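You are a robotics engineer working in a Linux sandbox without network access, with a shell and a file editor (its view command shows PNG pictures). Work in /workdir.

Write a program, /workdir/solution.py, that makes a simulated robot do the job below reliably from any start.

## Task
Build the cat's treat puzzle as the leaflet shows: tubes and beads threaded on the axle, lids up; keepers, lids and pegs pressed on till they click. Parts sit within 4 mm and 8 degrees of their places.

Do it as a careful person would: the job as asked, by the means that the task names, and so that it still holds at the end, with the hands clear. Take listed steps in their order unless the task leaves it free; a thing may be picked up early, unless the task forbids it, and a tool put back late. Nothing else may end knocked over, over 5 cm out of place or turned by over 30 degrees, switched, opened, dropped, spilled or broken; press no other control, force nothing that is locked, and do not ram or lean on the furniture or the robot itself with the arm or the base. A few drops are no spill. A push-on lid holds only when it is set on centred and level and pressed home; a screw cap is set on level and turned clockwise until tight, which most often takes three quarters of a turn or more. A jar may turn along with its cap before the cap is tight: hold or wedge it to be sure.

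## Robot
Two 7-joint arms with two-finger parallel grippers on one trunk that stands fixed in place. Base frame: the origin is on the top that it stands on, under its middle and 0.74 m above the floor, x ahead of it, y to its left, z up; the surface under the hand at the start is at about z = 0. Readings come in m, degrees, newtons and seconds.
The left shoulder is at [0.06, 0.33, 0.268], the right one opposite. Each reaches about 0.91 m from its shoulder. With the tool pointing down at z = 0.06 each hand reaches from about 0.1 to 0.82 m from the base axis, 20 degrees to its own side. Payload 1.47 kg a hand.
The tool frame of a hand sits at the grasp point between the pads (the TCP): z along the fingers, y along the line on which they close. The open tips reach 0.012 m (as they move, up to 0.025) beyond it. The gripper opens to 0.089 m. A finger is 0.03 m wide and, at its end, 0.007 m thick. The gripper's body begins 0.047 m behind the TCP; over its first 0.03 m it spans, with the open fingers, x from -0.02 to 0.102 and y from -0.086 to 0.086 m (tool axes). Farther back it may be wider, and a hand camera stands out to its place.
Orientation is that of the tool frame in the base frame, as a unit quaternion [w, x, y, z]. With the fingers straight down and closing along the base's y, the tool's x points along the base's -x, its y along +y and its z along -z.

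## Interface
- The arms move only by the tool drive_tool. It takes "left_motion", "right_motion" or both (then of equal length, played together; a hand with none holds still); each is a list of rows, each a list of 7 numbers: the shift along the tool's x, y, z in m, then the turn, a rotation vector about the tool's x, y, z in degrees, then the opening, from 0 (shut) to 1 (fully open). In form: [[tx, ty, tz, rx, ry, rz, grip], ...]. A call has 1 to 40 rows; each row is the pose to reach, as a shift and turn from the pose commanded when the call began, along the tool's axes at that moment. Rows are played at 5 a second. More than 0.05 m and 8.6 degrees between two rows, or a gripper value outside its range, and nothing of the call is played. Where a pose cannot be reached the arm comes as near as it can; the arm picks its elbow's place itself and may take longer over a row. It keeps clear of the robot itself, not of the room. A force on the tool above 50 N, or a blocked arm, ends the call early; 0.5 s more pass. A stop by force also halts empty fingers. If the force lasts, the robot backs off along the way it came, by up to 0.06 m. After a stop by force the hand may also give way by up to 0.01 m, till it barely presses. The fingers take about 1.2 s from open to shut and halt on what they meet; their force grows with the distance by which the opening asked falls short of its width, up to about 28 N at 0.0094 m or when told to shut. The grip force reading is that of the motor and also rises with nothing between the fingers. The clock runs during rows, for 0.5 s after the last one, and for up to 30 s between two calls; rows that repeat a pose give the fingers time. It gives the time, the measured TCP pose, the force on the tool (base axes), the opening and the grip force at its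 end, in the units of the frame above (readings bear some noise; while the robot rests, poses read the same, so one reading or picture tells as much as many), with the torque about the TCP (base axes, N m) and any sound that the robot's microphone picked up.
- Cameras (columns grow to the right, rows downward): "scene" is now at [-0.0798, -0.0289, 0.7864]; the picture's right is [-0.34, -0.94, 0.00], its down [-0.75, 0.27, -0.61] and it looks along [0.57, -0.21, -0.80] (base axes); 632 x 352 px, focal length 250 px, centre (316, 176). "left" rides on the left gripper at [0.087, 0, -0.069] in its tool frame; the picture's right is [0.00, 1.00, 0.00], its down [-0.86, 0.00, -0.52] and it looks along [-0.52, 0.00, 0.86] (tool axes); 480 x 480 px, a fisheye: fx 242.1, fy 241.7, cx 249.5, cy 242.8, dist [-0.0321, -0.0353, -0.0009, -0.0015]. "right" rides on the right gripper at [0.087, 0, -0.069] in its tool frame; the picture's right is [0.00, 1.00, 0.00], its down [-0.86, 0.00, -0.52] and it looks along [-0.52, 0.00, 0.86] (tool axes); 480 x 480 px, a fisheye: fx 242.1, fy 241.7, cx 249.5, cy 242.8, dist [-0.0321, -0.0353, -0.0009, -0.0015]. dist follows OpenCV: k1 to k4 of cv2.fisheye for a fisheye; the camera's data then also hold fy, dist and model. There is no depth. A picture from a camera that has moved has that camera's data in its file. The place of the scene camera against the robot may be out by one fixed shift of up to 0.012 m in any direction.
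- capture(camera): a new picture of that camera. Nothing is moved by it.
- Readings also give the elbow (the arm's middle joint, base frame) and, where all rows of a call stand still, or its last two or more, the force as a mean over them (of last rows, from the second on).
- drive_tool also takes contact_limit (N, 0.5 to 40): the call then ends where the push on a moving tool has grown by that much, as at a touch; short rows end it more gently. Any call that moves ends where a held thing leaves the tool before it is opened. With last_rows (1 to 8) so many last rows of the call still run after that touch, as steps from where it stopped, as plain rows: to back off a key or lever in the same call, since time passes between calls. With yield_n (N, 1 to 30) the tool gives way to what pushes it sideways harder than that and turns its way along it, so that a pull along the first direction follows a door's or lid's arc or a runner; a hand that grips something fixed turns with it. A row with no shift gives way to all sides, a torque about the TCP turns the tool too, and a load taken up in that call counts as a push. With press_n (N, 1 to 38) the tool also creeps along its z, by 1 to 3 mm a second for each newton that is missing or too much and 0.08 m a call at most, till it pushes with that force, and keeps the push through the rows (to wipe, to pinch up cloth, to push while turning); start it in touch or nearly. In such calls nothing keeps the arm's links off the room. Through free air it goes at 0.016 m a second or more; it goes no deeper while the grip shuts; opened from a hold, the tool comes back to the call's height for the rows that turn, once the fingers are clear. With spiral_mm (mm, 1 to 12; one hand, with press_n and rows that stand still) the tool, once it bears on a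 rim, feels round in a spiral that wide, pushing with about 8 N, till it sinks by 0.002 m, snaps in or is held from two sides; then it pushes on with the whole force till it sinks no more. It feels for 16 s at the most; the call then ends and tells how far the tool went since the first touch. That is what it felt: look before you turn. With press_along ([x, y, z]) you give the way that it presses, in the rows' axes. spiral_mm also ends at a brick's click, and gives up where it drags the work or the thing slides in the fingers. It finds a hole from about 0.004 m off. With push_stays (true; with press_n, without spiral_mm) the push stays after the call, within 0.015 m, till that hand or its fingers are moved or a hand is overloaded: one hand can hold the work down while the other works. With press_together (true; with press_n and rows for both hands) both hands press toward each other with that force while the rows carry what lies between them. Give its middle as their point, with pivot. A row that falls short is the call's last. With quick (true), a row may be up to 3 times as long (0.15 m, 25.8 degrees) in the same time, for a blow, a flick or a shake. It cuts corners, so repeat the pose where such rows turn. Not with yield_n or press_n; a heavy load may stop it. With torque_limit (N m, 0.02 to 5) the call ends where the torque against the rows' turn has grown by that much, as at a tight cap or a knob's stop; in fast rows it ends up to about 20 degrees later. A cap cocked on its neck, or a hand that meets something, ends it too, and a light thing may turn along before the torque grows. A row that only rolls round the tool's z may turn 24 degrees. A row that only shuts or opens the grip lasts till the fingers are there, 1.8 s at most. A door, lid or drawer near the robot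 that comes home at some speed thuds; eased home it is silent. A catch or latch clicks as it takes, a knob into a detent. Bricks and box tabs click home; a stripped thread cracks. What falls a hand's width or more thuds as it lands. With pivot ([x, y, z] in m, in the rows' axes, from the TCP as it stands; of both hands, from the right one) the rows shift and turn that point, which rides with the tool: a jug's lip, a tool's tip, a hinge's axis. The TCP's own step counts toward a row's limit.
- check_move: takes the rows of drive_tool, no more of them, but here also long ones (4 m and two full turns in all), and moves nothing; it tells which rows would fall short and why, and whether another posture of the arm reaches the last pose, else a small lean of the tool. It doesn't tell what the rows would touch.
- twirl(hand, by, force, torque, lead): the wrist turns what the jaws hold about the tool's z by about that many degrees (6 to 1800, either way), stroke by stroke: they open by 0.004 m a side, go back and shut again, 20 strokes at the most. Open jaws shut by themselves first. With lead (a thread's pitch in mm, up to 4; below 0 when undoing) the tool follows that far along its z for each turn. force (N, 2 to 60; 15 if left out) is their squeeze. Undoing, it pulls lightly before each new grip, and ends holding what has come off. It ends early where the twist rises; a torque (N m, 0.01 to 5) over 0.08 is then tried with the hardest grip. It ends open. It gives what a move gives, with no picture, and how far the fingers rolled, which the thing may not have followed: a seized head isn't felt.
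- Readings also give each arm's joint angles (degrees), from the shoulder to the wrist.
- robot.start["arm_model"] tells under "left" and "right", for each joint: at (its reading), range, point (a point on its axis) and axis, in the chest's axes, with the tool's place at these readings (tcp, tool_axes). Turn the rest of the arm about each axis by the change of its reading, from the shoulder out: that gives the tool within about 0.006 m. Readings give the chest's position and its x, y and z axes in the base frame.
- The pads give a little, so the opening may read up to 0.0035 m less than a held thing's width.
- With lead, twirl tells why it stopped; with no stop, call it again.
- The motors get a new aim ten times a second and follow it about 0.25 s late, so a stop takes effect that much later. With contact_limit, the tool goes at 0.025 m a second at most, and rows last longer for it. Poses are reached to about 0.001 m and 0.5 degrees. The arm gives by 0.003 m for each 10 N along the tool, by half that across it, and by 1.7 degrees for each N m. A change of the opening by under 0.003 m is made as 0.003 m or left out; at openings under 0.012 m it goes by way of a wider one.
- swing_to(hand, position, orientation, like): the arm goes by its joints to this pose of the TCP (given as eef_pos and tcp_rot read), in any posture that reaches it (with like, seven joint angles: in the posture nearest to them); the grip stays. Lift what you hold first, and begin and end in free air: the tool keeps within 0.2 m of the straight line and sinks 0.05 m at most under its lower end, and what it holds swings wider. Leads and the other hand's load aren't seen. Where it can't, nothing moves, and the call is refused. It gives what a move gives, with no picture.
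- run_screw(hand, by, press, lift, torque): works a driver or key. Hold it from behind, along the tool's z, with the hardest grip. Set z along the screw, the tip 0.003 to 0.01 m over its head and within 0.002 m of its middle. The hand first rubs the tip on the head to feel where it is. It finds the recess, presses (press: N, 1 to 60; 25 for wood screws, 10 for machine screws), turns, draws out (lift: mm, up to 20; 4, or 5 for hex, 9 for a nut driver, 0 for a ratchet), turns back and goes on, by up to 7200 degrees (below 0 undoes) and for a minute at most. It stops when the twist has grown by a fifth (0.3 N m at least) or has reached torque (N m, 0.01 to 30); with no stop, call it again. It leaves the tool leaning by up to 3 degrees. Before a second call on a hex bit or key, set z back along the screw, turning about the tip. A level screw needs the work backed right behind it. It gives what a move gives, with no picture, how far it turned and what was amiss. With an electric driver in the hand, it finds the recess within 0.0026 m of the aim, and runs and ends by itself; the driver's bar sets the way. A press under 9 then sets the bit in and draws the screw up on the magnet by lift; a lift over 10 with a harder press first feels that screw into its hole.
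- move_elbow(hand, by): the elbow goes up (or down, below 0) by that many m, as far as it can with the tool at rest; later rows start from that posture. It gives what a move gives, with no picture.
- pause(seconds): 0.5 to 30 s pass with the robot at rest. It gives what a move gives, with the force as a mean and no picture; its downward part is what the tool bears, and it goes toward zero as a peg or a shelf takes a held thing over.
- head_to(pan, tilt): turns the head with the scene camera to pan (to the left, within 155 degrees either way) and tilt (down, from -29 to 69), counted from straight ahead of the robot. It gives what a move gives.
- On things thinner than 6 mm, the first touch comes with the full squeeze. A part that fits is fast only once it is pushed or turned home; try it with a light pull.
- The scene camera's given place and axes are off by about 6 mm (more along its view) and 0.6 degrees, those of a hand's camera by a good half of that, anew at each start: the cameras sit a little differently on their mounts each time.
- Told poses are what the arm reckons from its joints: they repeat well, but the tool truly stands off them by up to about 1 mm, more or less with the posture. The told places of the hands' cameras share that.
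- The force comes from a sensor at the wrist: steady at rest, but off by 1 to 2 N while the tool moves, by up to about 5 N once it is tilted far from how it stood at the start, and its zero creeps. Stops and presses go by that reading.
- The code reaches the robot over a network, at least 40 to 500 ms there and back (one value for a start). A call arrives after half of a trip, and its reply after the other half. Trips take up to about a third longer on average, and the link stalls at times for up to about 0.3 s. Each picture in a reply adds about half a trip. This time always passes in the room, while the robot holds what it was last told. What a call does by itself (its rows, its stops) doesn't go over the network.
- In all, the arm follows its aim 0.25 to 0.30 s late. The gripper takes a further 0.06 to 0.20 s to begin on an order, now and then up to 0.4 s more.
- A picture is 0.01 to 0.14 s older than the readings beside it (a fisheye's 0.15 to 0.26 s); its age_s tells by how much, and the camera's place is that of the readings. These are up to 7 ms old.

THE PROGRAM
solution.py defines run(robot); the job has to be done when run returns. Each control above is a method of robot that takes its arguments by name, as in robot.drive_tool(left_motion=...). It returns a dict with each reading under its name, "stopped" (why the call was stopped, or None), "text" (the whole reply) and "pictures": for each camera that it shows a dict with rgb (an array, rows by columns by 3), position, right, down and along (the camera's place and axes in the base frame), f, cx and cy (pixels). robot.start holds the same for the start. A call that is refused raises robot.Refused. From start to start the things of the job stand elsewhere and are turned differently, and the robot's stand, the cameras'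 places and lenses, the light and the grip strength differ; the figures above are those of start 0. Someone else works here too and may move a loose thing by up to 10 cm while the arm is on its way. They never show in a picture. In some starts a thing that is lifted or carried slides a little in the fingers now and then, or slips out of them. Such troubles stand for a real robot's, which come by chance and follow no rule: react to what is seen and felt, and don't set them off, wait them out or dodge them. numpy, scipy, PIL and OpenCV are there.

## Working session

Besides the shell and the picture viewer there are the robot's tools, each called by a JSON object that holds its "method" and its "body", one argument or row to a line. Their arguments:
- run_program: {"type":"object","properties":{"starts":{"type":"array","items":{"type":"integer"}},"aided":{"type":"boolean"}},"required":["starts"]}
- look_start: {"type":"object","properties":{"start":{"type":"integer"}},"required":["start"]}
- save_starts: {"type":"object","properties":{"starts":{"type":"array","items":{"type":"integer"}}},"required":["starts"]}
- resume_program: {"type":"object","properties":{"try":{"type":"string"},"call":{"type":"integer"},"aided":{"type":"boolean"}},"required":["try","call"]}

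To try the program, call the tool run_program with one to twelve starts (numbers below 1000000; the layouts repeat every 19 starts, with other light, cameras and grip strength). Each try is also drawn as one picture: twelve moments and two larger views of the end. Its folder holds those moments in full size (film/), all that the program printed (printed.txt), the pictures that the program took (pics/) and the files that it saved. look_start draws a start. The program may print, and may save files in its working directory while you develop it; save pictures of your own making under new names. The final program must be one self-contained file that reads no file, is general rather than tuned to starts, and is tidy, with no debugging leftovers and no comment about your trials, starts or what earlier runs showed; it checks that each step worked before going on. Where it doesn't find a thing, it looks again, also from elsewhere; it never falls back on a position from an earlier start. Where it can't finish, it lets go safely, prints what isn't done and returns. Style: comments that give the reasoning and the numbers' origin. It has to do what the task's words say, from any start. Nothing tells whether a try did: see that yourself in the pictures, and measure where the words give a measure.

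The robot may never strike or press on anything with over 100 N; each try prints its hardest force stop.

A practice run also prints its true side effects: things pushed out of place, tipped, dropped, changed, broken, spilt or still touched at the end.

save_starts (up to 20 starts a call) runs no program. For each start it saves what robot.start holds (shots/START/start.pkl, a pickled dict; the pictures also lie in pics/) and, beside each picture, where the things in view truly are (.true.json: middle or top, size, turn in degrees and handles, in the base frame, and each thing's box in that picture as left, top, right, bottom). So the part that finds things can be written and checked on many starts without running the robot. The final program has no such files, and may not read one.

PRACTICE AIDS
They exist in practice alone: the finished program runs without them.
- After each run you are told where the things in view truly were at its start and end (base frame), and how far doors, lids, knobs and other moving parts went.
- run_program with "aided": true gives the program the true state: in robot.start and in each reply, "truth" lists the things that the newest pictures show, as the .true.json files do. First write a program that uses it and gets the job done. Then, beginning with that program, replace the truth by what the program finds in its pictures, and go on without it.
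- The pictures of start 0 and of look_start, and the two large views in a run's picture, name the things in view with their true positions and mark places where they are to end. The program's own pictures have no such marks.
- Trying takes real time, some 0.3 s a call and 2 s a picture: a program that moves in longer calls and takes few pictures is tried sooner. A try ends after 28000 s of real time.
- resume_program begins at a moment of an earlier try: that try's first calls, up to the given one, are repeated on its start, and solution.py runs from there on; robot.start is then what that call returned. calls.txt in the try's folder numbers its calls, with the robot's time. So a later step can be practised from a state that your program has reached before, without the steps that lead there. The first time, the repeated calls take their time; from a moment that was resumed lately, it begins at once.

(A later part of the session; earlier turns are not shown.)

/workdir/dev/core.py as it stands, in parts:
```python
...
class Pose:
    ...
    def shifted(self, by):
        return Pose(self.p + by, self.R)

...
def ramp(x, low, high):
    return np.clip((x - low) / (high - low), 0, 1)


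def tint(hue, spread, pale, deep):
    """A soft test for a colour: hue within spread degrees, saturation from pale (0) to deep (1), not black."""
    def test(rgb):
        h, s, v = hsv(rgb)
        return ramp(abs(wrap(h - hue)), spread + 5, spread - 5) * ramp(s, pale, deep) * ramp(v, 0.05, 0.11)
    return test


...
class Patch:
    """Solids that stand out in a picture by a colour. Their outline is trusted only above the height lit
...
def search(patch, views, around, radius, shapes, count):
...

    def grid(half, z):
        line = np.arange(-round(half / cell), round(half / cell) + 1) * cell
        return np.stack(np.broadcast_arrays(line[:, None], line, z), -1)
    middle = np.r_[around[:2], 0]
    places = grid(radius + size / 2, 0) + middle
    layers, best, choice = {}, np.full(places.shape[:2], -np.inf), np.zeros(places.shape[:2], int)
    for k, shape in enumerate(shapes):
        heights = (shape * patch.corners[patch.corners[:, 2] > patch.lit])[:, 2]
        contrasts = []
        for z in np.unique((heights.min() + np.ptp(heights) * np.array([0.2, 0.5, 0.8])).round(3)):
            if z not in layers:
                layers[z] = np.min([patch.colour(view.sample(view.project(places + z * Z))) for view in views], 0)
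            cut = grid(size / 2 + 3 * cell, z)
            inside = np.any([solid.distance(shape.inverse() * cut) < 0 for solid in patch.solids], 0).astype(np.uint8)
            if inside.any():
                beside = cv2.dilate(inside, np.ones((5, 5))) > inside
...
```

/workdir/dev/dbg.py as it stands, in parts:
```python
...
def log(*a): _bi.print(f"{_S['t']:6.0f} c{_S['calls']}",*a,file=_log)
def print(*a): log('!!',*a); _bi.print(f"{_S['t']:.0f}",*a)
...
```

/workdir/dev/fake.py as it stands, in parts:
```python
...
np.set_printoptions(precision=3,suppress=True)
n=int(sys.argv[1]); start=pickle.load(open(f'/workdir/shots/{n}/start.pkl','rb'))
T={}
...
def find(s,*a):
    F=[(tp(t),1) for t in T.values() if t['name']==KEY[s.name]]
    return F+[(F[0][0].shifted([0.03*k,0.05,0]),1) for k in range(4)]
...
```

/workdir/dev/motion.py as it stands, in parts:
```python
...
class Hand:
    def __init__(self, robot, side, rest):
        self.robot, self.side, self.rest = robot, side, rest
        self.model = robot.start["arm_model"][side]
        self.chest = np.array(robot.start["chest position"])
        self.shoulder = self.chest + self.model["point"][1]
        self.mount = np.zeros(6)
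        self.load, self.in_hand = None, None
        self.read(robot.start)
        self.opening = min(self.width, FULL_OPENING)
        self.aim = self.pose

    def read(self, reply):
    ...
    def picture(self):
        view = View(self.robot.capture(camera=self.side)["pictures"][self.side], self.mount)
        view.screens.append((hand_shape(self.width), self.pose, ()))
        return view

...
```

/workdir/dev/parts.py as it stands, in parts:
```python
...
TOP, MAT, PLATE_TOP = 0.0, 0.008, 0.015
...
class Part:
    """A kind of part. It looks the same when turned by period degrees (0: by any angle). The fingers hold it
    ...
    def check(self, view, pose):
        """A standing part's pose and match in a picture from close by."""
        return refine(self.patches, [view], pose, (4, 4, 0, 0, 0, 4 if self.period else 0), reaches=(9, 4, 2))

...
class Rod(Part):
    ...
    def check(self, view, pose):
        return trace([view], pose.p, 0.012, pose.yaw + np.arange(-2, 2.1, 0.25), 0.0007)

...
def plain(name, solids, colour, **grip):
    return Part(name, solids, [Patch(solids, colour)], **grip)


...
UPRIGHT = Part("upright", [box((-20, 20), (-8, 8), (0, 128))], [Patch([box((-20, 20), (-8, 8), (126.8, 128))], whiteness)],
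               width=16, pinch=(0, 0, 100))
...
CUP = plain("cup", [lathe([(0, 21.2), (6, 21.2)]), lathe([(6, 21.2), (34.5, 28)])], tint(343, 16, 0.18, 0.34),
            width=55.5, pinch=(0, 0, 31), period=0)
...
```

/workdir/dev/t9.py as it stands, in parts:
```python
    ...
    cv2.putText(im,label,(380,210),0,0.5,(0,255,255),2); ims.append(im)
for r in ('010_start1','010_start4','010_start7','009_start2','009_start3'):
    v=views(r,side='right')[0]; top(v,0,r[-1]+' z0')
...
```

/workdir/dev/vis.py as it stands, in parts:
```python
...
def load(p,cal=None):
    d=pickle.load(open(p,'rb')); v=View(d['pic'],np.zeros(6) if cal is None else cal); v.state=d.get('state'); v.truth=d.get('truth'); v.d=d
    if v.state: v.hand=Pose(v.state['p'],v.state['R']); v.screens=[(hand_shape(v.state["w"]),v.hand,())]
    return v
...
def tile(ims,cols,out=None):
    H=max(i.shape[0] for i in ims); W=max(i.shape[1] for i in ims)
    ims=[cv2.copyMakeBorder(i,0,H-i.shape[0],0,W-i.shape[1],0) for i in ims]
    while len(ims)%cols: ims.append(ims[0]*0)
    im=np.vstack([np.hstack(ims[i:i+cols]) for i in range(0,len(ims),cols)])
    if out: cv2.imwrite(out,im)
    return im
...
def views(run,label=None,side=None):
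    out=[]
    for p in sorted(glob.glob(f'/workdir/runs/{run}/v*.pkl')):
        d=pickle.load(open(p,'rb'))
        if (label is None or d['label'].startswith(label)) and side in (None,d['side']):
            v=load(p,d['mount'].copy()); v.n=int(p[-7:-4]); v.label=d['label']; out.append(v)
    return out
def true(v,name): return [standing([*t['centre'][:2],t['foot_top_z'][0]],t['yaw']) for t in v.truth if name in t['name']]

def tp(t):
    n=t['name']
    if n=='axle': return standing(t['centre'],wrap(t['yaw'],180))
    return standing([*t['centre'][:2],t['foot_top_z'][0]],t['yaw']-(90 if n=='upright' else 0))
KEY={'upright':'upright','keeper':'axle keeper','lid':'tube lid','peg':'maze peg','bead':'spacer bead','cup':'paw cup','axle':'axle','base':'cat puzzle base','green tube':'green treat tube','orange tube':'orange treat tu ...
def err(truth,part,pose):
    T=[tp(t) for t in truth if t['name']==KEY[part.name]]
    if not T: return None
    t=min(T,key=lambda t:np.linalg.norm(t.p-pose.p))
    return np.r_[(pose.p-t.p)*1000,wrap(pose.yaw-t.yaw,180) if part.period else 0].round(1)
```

View /workdir/v/b.png

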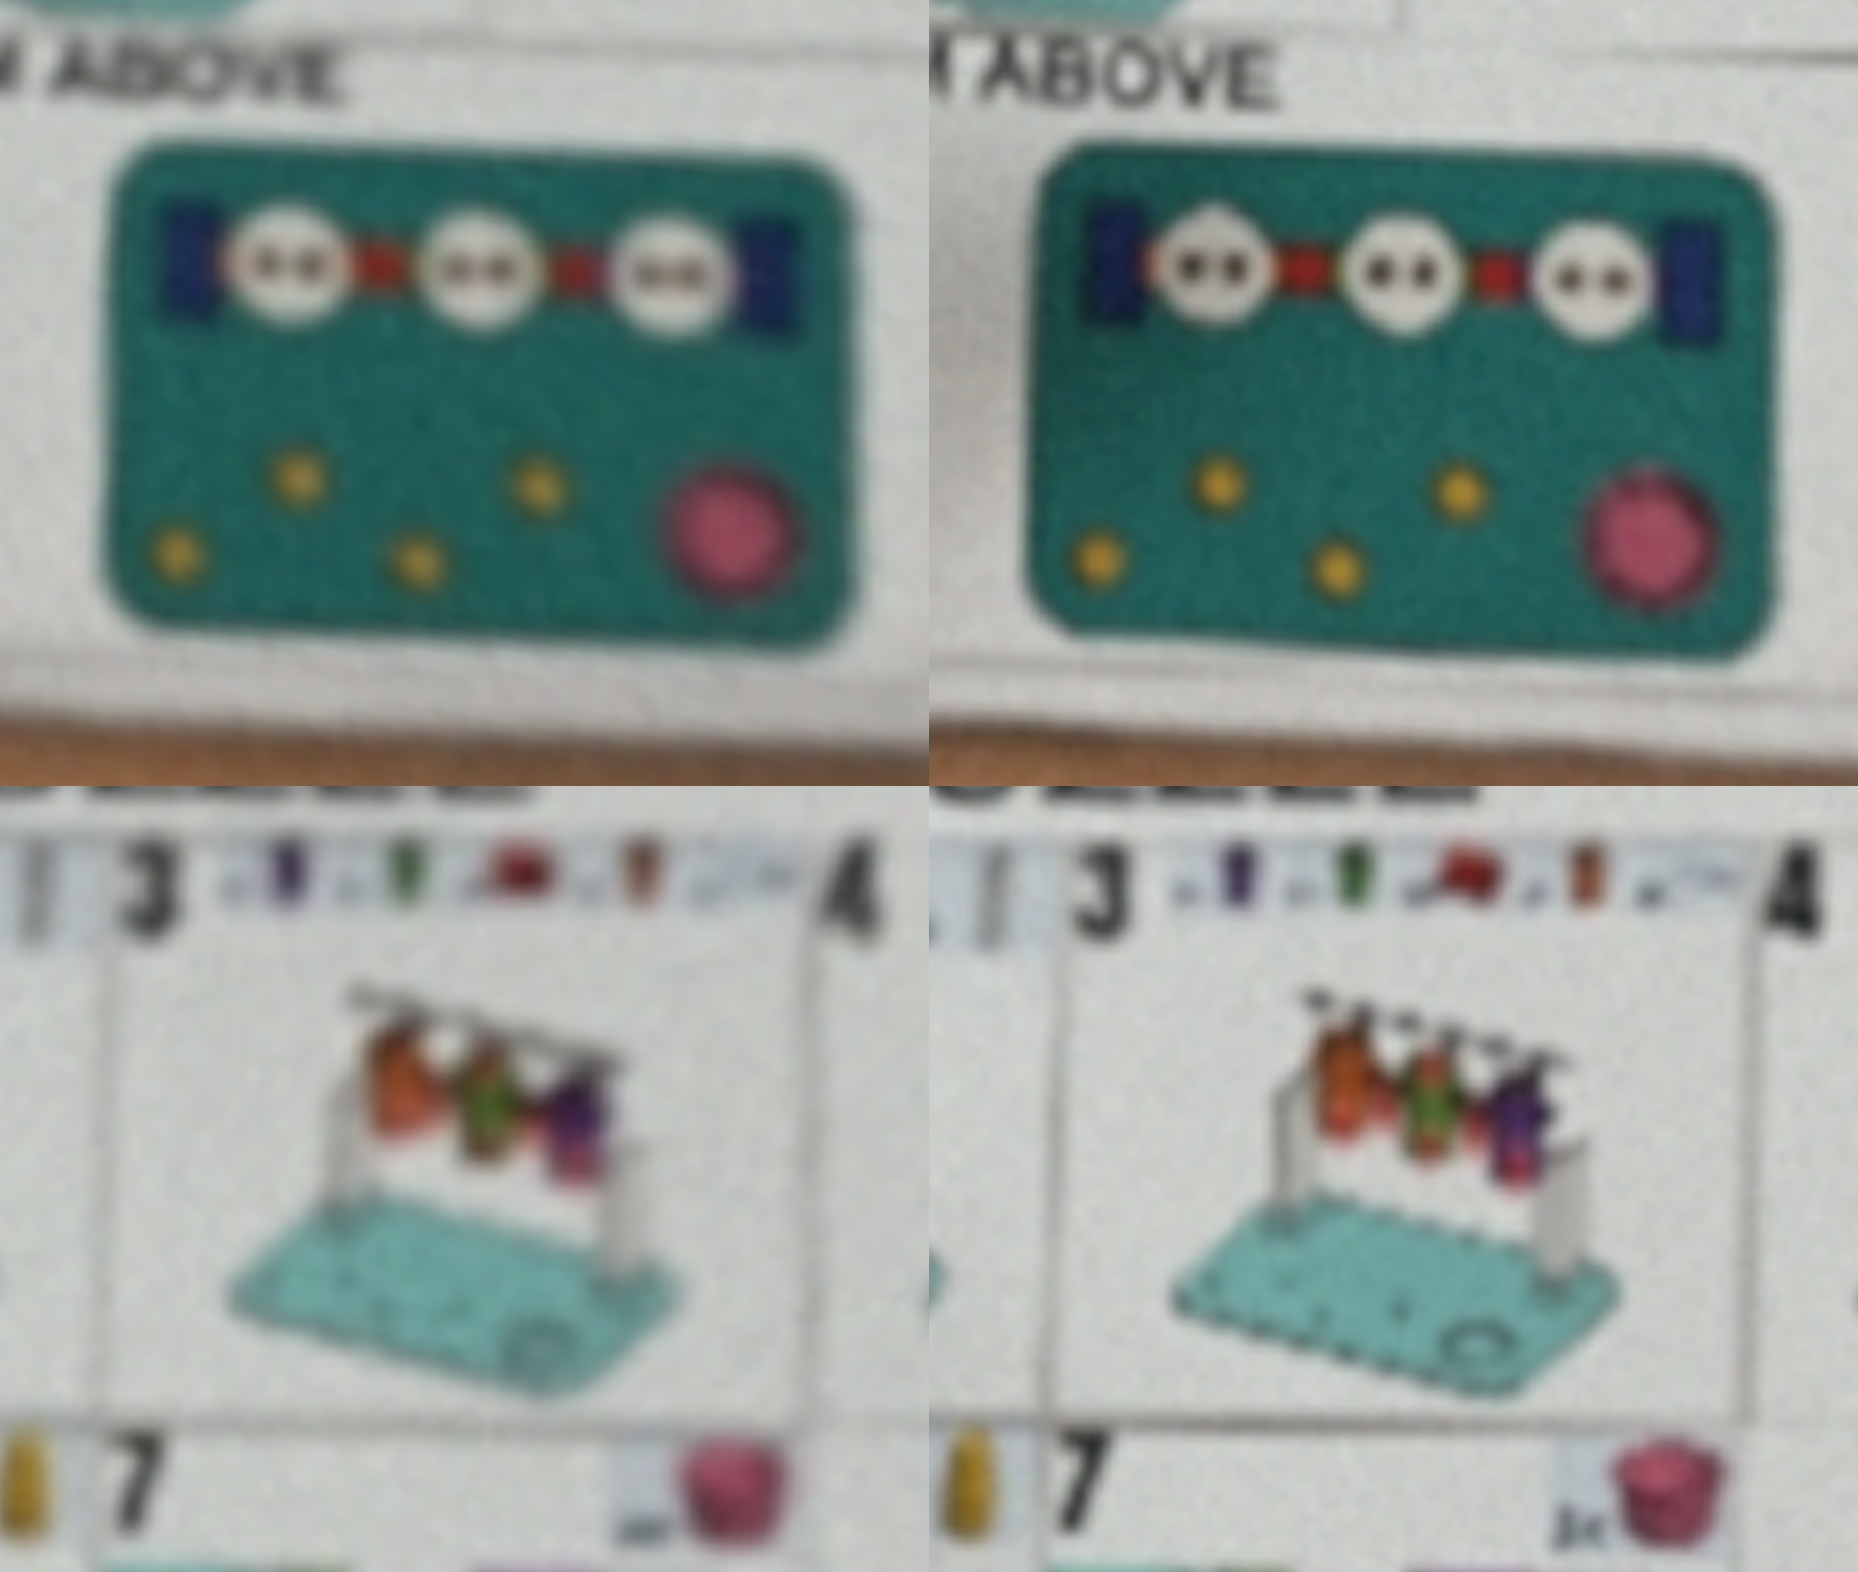

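```bash
cd /workdir/dev; cat > /tmp/e.py <<'E'
exec(open('/workdir/dev/vis.py').read())
from scipy.optimize import least_squares
ims=[]
for n in range(19):
    s=pickle.load(open(f'/workdir/shots/{n}/start.pkl','rb')); p=s['pictures']['scene']
    R=np.array([p['right'],p['down'],p['along']]).T; c=np.array(p['position'])
    T=json.load(open(f'/workdir/shots/{n}/pics/000_scene.true.json'))['things']
    def proj(P):
        q=(P-c)@R; return q[...,:2]/q[...,2:]*p['f']+(p['cx'],p['cy'])
    key=[k for k in T[0] if 'box' in k][0]
    d=np.median([np.reshape(t[key],(2,2)).mean(0)-proj(np.array(t['centre'])) for t in T],0)
    a,b=np.meshgrid(np.arange(0.55,-0.15,-0.002),np.arange(0.75,0.05,-0.002))
    uv=(proj(np.stack([b,a,0*a],-1))+d).astype(np.float32)
    im=cv2.remap(p['rgb'],uv[...,0],uv[...,1],cv2.INTER_CUBIC)[:,:,::-1].copy()
    for y in np.arange(0,0.51,0.1): cv2.line(im,(int((0.55-y)/.002),0),(int((0.55-y)/.002),350),(0,0,255),1)
    for x in np.arange(0.1,0.71,0.1): cv2.line(im,(0,int((0.75-x)/.002)),(350,int((0.75-x)/.002)),(0,0,255) if abs(x-.3)>.01 else (0,255,255),1)
    cv2.putText(im,str(n),(5,340),0,0.6,(0,255,255),2); ims.append(im)
    print(n,[(t['name'][:6],t['centre'][:2],t['yaw']) for t in T if t['name'] in('green treat tube','axle')])
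tile(ims,5,'/workdir/v/b.png')
E
python /tmp/e.py
```

```text
Traceback (most recent call last):
  File "/tmp/e.py", line 11, in <module>
    d=np.median([np.reshape(t[key],(2,2)).mean(0)-proj(np.array(t['centre'])) for t in T],0)
                            ~^^^^^
KeyError: 'box'
```

View /workdir/v/b.png

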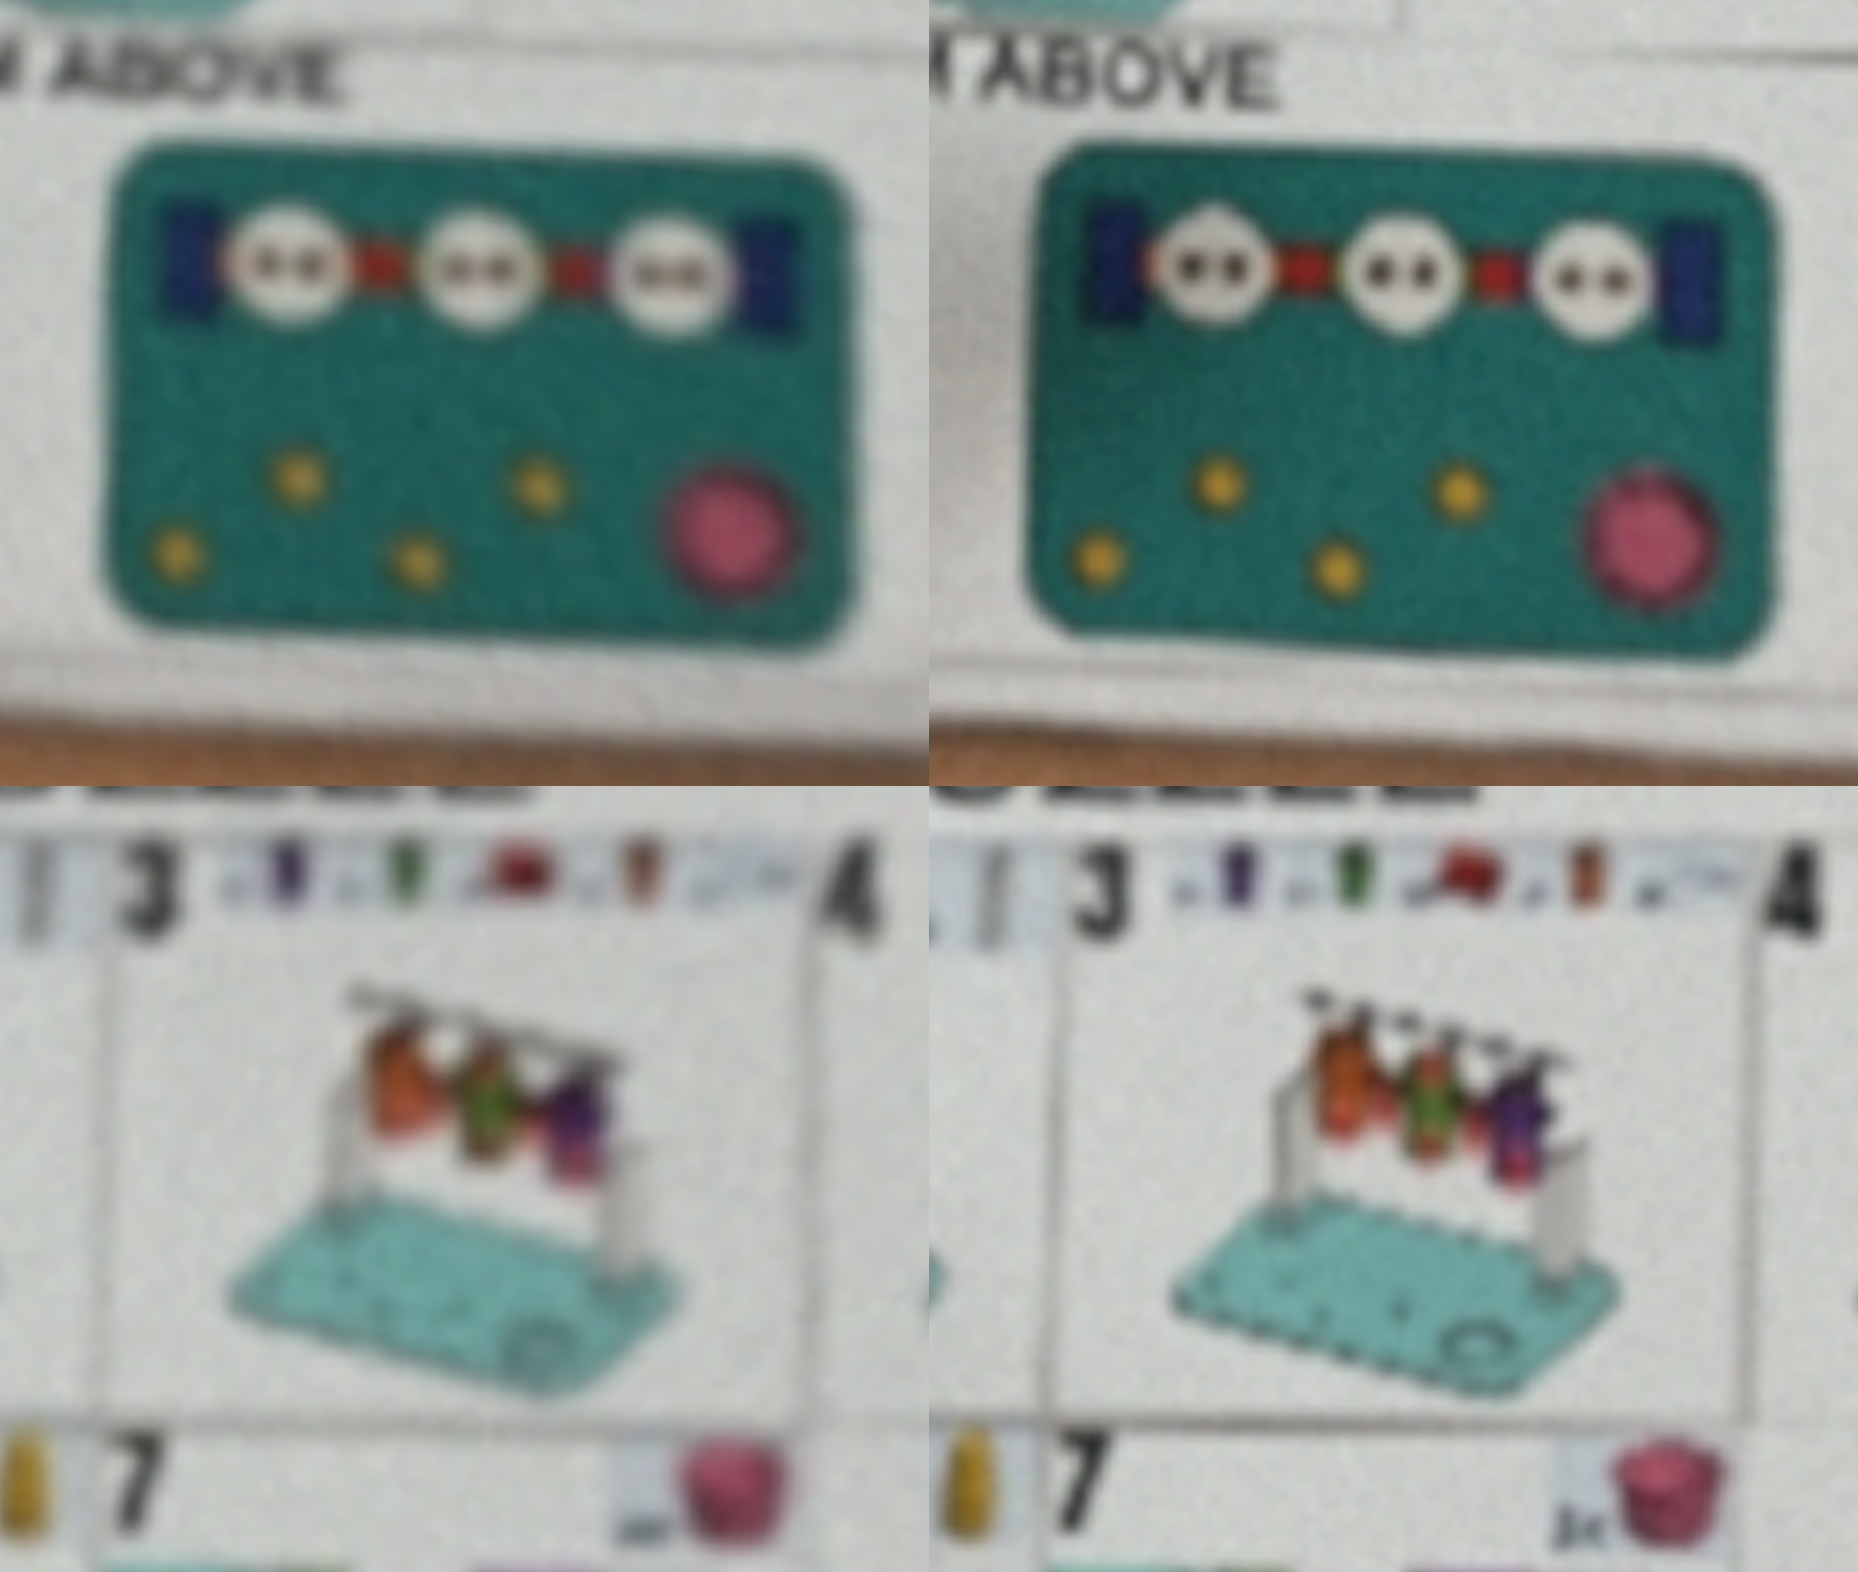

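```bash
cd /workdir/dev; sed -i "s/for t in T\],0)/for t in T if key in t],0)/; s/key=\[k for k in T\[0\] if 'box' in k\]\[0\]/key='box'/" /tmp/e.py; python /tmp/e.py
```

```text
0 [('axle', [0.548, 0.026], 5.0), ('green ', [0.442, 0.097], 95.0)]
1 [('axle', [0.575, 0.022], -3.0), ('green ', [0.479, 0.107], 87.0)]
2 [('axle', [0.564, 0.044], 9.0), ('green ', [0.453, 0.109], 99.0)]
3 [('axle', [0.567, 0.022], -3.0), ('green ', [0.47, 0.106], 87.0)]
4 [('axle', [0.568, 0.029], 3.0), ('green ', [0.464, 0.103], 93.0)]
5 [('axle', [0.557, 0.047], -2.0), ('green ', [0.459, 0.13], 88.0)]
6 [('axle', [0.549, 0.039], 3.0), ('green ', [0.445, 0.114], 93.0)]
7 [('axle', [0.562, 0.033], -5.0), ('green ', [0.47, 0.123], 85.0)]
8 [('axle', [0.547, 0.021], -1.0), ('green ', [0.448, 0.102], 89.0)]
9 [('axle', [0.541, 0.043], -8.0), ('green ', [0.453, 0.135], 82.0)]
10 [('axle', [0.56, 0.031], -1.0), ('green ', [0.461, 0.112], 89.0)]
11 [('axle', [0.555, 0.037], -3.0), ('green ', [0.459, 0.122], 87.0)]
12 [('axle', [0.547, 0.025], 2.0), ('green ', [0.443, 0.101], 92.0)]
13 [('axle', [0.541, 0.021], 1.0), ('green ', [0.441, 0.1], 91.0)]
14 [('axle', [0.584, 0.08], 0.0), ('green ', [0.484, 0.16], 90.0)]
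15 [('axle', [0.54, 0.034], -8.0), ('green ', [0.452, 0.127], 82.0)]
16 [('axle', [0.583, 0.045], 2.0), ('green ', [0.48, 0.121], 92.0)]
17 [('axle', [0.574, 0.04], -2.0), ('green ', [0.476, 0.122], 88.0)]
18 [('axle', [0.521, 0.046], -6.0), ('green ', [0.431, 0.136], 84.0)]
```

View /workdir/v/b.png

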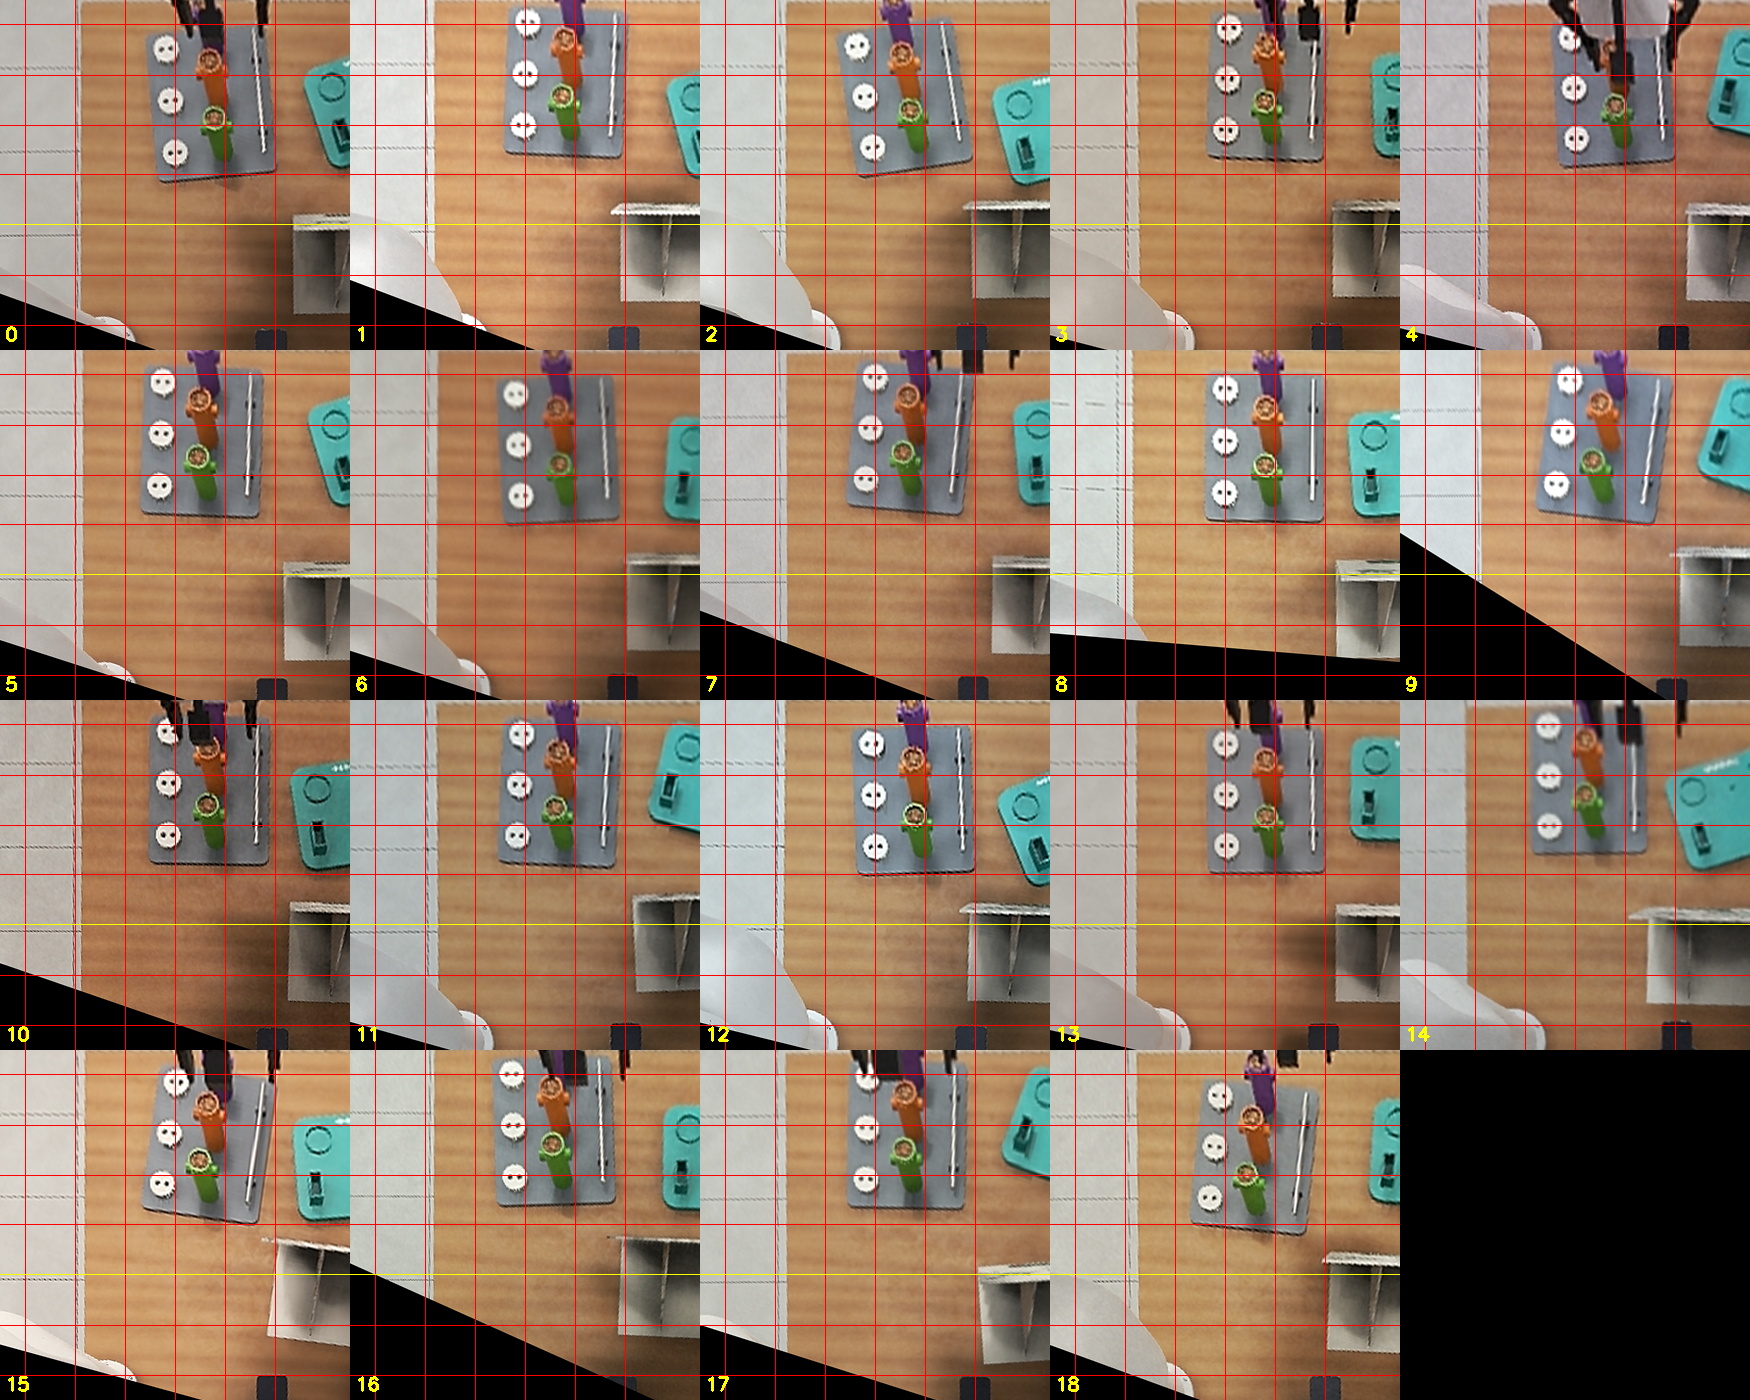

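```bash
cd /workdir/dev; cat > /tmp/e.py <<'E'
exec(open('/workdir/dev/vis.py').read())
import sys
U2=Part("upright",UPRIGHT.solids,[Patch(UPRIGHT.solids,whiteness,lit=8)],width=16,pinch=(0,0,100))
def pink(rgb): return ramp(np.log((rgb[...,0]+5)*(rgb[...,2]+5)/(rgb[...,1]+5)**2),-0.15,0.45)
C2=plain("cup",CUP.solids,pink,period=0)
C3=plain("cup",CUP.solids,tint(343,20,0.05,0.25),period=0)
for run in('010_start1','010_start4','010_start7'):
    V=[v for v in views(run,'overlook<survey','right') if v.label=='overlook<survey'][:8]
    for k in range(0,len(V)-1,2):
        for P in U2,CUP,C2,C3:
            t=time.time(); F=P.find(V[k:k+2],np.array([.54,-.56,MAT]),0.22,5)
            print(run,V[k].n,P.name,f'{time.time()-t:.1f}s',*[f'{m:.2f} {err(V[k].truth,P,p)}' for p,m in F if m>0.3])
for v in views('010_start4'):
    if v.n in(24,25,26,27):
        for t in v.truth:
            if t['name']=='upright':
                for P in UPRIGHT,U2:
                    q,m=P.check(v,tp(t).shifted([.003,-.002,0])); print(v.n,v.label,t['centre'],round(m,2),err(v.truth,P,q))
E
python /tmp/e.py
```

```text
numpy/_core/fromnumeric.py:3860: RuntimeWarning: Mean of empty slice.
  return _methods._mean(a, axis=axis, dtype=dtype,
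numpy/_core/_methods.py:144: RuntimeWarning: invalid value encountered in scalar divide
  ret = ret.dtype.type(ret / rcount)
Traceback (most recent call last):
  File "/tmp/e.py", line 11, in <module>
    t=time.time(); F=P.find(V[k:k+2],np.array([.54,-.56,MAT]),0.22,5)
                     ~~~~~~^^^^^^^^^^^^^^^^^^^^^^^^^^^^^^^^^^^^^^^^^^
  File "<string>", line 25, in find
  File "<string>", line 330, in search
numpy.exceptions.AxisError: axis 0 is out of bounds for array of dimension 0
```

```bash
cd /workdir/dev; python - <<'E'
s=open('core.py').read()
s=s.replace("heights = (shape * patch.corners[patch.corners[:, 2] > patch.lit])[:, 2]","heights = (shape * np.maximum(patch.corners, (-1, -1, patch.lit)))[:, 2]")
open('core.py','w').write(s)
E
python /tmp/e.py
```

```text
010_start1 7 upright 1.1s 0.98 [ 0.  -0.1  0.  -0.3] 0.68 [-9.9 -5.1 -8.  18.8] 0.53 [  5.7 -13.1   0.   69.5] 0.50 [-15.1 -13.1  -8.   81.7] 0.36 [-28.8 155.1  -8.   79.7]
010_start1 7 cup 0.2s 0.67 [-0.3 -0.4  0.   0. ]
010_start1 7 cup 0.2s 0.88 [ 0.  -0.3  0.   0. ]
010_start1 7 cup 0.3s 0.91 [ 0.1 -0.4  0.   0. ] 0.91 [ 0.  -0.4  0.   0. ]
010_start4 7 upright 1.1s 0.93 [-1.8  0.6  0.  -0.2] 0.91 [-1.5  1.1  0.   1.6] 0.54 [-16.1 -11.6  -8.   84.8] 0.47 [-26.8 157.1  -8.   78.4]
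010_start4 7 cup 0.3s 0.82 [-2.6  0.3  7.   0. ]
010_start4 7 cup 0.2s 0.92 [-2.4 -0.2  7.   0. ]
010_start4 7 cup 0.3s 0.89 [-2.3  0.1  7.   0. ]
010_start4 9 upright 1.1s 0.95 [-1.5  0.4  0.  -0.4] 0.61 [-11.3  98.3  -8.  -28.6] 0.41 [14.2 95.1  0.  18.7] 0.38 [-30.6  94.6   0.  -14.5] 0.38 [ -7.5  -8.3   0.  -55. ]
010_start4 9 cup 0.2s 0.85 [-1.6 -0.6  7.   0. ]
010_start4 9 cup 0.2s 0.88 [-2.1 -0.7  7.   0. ]
010_start4 9 cup 0.3s 0.90 [-1.8 -0.6  7.   0. ]
010_start7 7 upright 1.1s 0.98 [ 0.2 -1.   0.  -0.3] 0.97 [ 0.4 -0.9  0.  -0.3] 0.74 [-0.4 -3.2 -8.  -7.1] 0.52 [-7.2 -2.3  0.  -3.4] 0.38 [-29.3 154.8  -8.   78.8]
010_start7 7 cup 0.2s 0.49 [ 5.7  0.8 -8.   0. ]
010_start7 7 cup 0.2s 0.95 [ 0.2 -0.5  0.   0. ] 0.95 [ 0.2 -0.5  0.   0. ] 0.95 [ 0.2 -0.5  0.   0. ]
010_start7 7 cup 0.2s 0.46 [-0.1  0.9 -8.   0. ]
010_start7 9 upright 1.1s 0.97 [ 0.4 -0.8  0.  -0.1] 0.45 [ -5.9  -8.7   0.  -57.7] 0.37 [-30.2  92.1   0.  -13.8]
010_start7 9 cup 0.2s 0.50 [ 3.3  3.8 -8.   0. ]
010_start7 9 cup 0.2s 0.92 [ 0.4 -1.   0.   0. ]
010_start7 9 cup 0.2s 0.59 [ 3.  -1.6 -8.   0. ]
010_start7 11 upright 1.1s 0.99 [ 0.3 -0.9  0.  -0.3] 0.96 [ 0.3 -0.9  0.   0.9] 0.31 [ 22.   97.2   7.  -57.7]
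010_start7 11 cup 0.2s 0.41 [ 3.2  1.6 -8.   0. ]
010_start7 11 cup 0.2s 0.93 [ 0.2 -0.9  0.   0. ] 0.92 [ 0.2 -0.9  0.   0. ]
010_start7 11 cup 0.2s 0.51 [ 2.1  1.4 -8.   0. ]
010_start7 13 upright 1.1s 0.98 [ 0.4 -1.3  0.  -0.6] 0.96 [ 1.1 -1.   0.   0.1] 0.35 [-37.9 178.2   0.   30.6]
010_start7 13 cup 0.2s 0.47 [ 1.9 -1.4 -8.   0. ]
010_start7 13 cup 0.2s 0.74 [-0.9 -2.3  7.   0. ] 0.73 [-0.9 -2.3  7.   0. ]
010_start7 13 cup 0.2s 0.51 [ 1.2 -0.5 -8.   0. ]
24 pocket_side<fit_upright [0.445, -0.634, 0.072] 0.9 [-2.6  0.2  0.   0.5]
24 pocket_side<fit_upright [0.445, -0.634, 0.072] 0.97 [-2.1  0.2  0.   0.7]
24 pocket_side<fit_upright [0.525, -0.636, 0.072] 0.86 [-1.7  0.1  0.   0.6]
24 pocket_side<fit_upright [0.525, -0.636, 0.072] 0.91 [-1.8  0.1  0.   0.4]
25 approach<fit_upright [0.445, -0.634, 0.072] 0.77 [-2.6 -0.1  0.   0.9]
25 approach<fit_upright [0.445, -0.634, 0.072] 0.49 [-1.8 -0.1  0.   1.1]
25 approach<fit_upright [0.525, -0.636, 0.072] 0.87 [-1.4 -0.2  0.   0.6]
25 approach<fit_upright [0.525, -0.636, 0.072] 0.97 [-0.8 -0.2  0.   0.7]
26 carry_over<fit_upright [0.445, -0.634, 0.072] 0.0 [ 3. -2.  0.  0.]
26 carry_over<fit_upright [0.445, -0.634, 0.072] 0.0 [ 3. -2.  0.  0.]
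26 carry_over<fit_upright [0.533, -0.103, 0.133] 0.38 [ 2.2 -1.4  0.  -0.8]
26 carry_over<fit_upright [0.533, -0.103, 0.133] 0.92 [ 0.6 -1.7  0.   1.8]
27 confirm<fit_upright [0.445, -0.634, 0.072] 0.0 [ 3. -2.  0.  0.]
27 confirm<fit_upright [0.445, -0.634, 0.072] 0.0 [ 3. -2.  0.  0.]
27 confirm<fit_upright [0.533, -0.103, 0.079] 0.94 [-1.1  0.1  0.  -0.1]
27 confirm<fit_upright [0.533, -0.103, 0.079] 0.92 [-0.4 -0.   0.  -0.1]
```

```bash
cd /workdir/runs; cut -c1-200 010_start1/log.txt | tail -32; ls 010_start1; tail -20 010_start1/calls.txt | cut -c1-250
```

```text
    40 c18     find upright 0.80 [-0.1 -0.4  0.  -0. ] 0.78 [-36.3 209.5   0.   89.6] 0.61 [0.2 0.6 0.  1.5] 0.40 [-75.  -68.3  -8.   -6.3]
    40 c18     find keeper 0.98 [ 0.1 -0.3 -0.8  0.2] 0.97 [ 0.4 -0.3 -0.8 -0.1] 0.95 [ 0.2 -0.3 -0.8  0.1] 0.95 [ 0.2 -0.3 -0.8  0.1] 0.95 [ 0.2 -0.3 -0.8  0.1]
    40 c18     find peg 1.00 [60.3 -0.   0.   0. ] 1.00 [0.5 0.1 0.  0. ] 1.00 [20.4 51.8  0.   0. ] 0.96 [80.3 51.4  0.   0. ] 0.96 [80.3 51.4  0.   0. ] 0.96 [80.3 51.4  0.   0. ] 0.96 [80.3 51.4  0
    40 c18     find bead 0.98 [-0.3 -0.7 -0.5  0. ] 0.98 [-0.3 -0.4 -0.5  0. ]
    40 c18     find cup 0.67 [-0.3 -0.4  0.3  0. ]
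    40 c18 STEP 3 calibrate left
    51 c21   pic 9 l overlook<calibrate
    51 c21     fit seek_base base d [-0.9 -2.1  0. ] [ 0.   0.  -3.1] m 0.82 vs truth [ 2.2 -2.1 -0.5 -0.1]
    51 c21     fit seek_base base d [-5.4  2.7  0. ] [ 0.   0.  -3.2] m 0.42 vs truth [-32.3 -63.3  -0.5  89.8]
    55 c23   pic 10 l calibrate
    60 c25   pic 11 l calibrate
    63 c27   pic 12 l calibrate
    66 c28 !! calibrate: the left arm fell short
    67 c29 !! calibrate: the left arm fell short
    68 c30 !! calibrate: the left arm fell short
    69 c31 !! calibrate: the left arm fell short
    69 c31 !! Not done: calibrate
    70 c32 !! Traceback (most recent call last):
  File "solution.py", line 1318, in run
    try: _run(r)
         ~~~~^^^
  File "solution.py", line 1228, in run
    job.travel(hand, hand.rest)
    ~~~~~~~~~~^^^^^^^^^^^^^^^^^
  File "solution.py", line 712, in travel
    hand.move(start, end, goal)
    ~~~~~~~~~^^^^^^^^^^^^^^^^^^
  File "solution.py", line 606, in move
    raise Mishap(f"the {self.side} arm fell short")
<run_path>.Mishap: the left arm fell short

    70 c32 !! end 32 calls 12 pics
calls.txt
ck01_c2.pkl
ck02_c14.pkl
ck03_c18.pkl
film
film.png
log.txt
pics
printed.txt
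solution.py
v001.pkl
v002.pkl
v003.pkl
v004.pkl
v005.pkl
v006.pkl
v007.pkl
v008.pkl
v009.pkl
v010.pkl
v011.pkl
v012.pkl
13 33.0 s drive_tool
14 33.2 s capture
15 37.5 s drive_tool
16 37.7 s capture
17 40.2 s drive_tool
18 40.5 s capture
19 46.2 s drive_tool
20 50.8 s drive_tool
21 51.0 s capture
22 55.2 s drive_tool
23 55.5 s capture
24 59.7 s drive_tool
25 60.0 s capture
26 63.3 s drive_tool
27 63.5 s capture
28 65.6 s drive_tool
29 66.6 s drive_tool
30 67.8 s drive_tool
31 68.8 s drive_tool
32 69.8 s drive_tool
```

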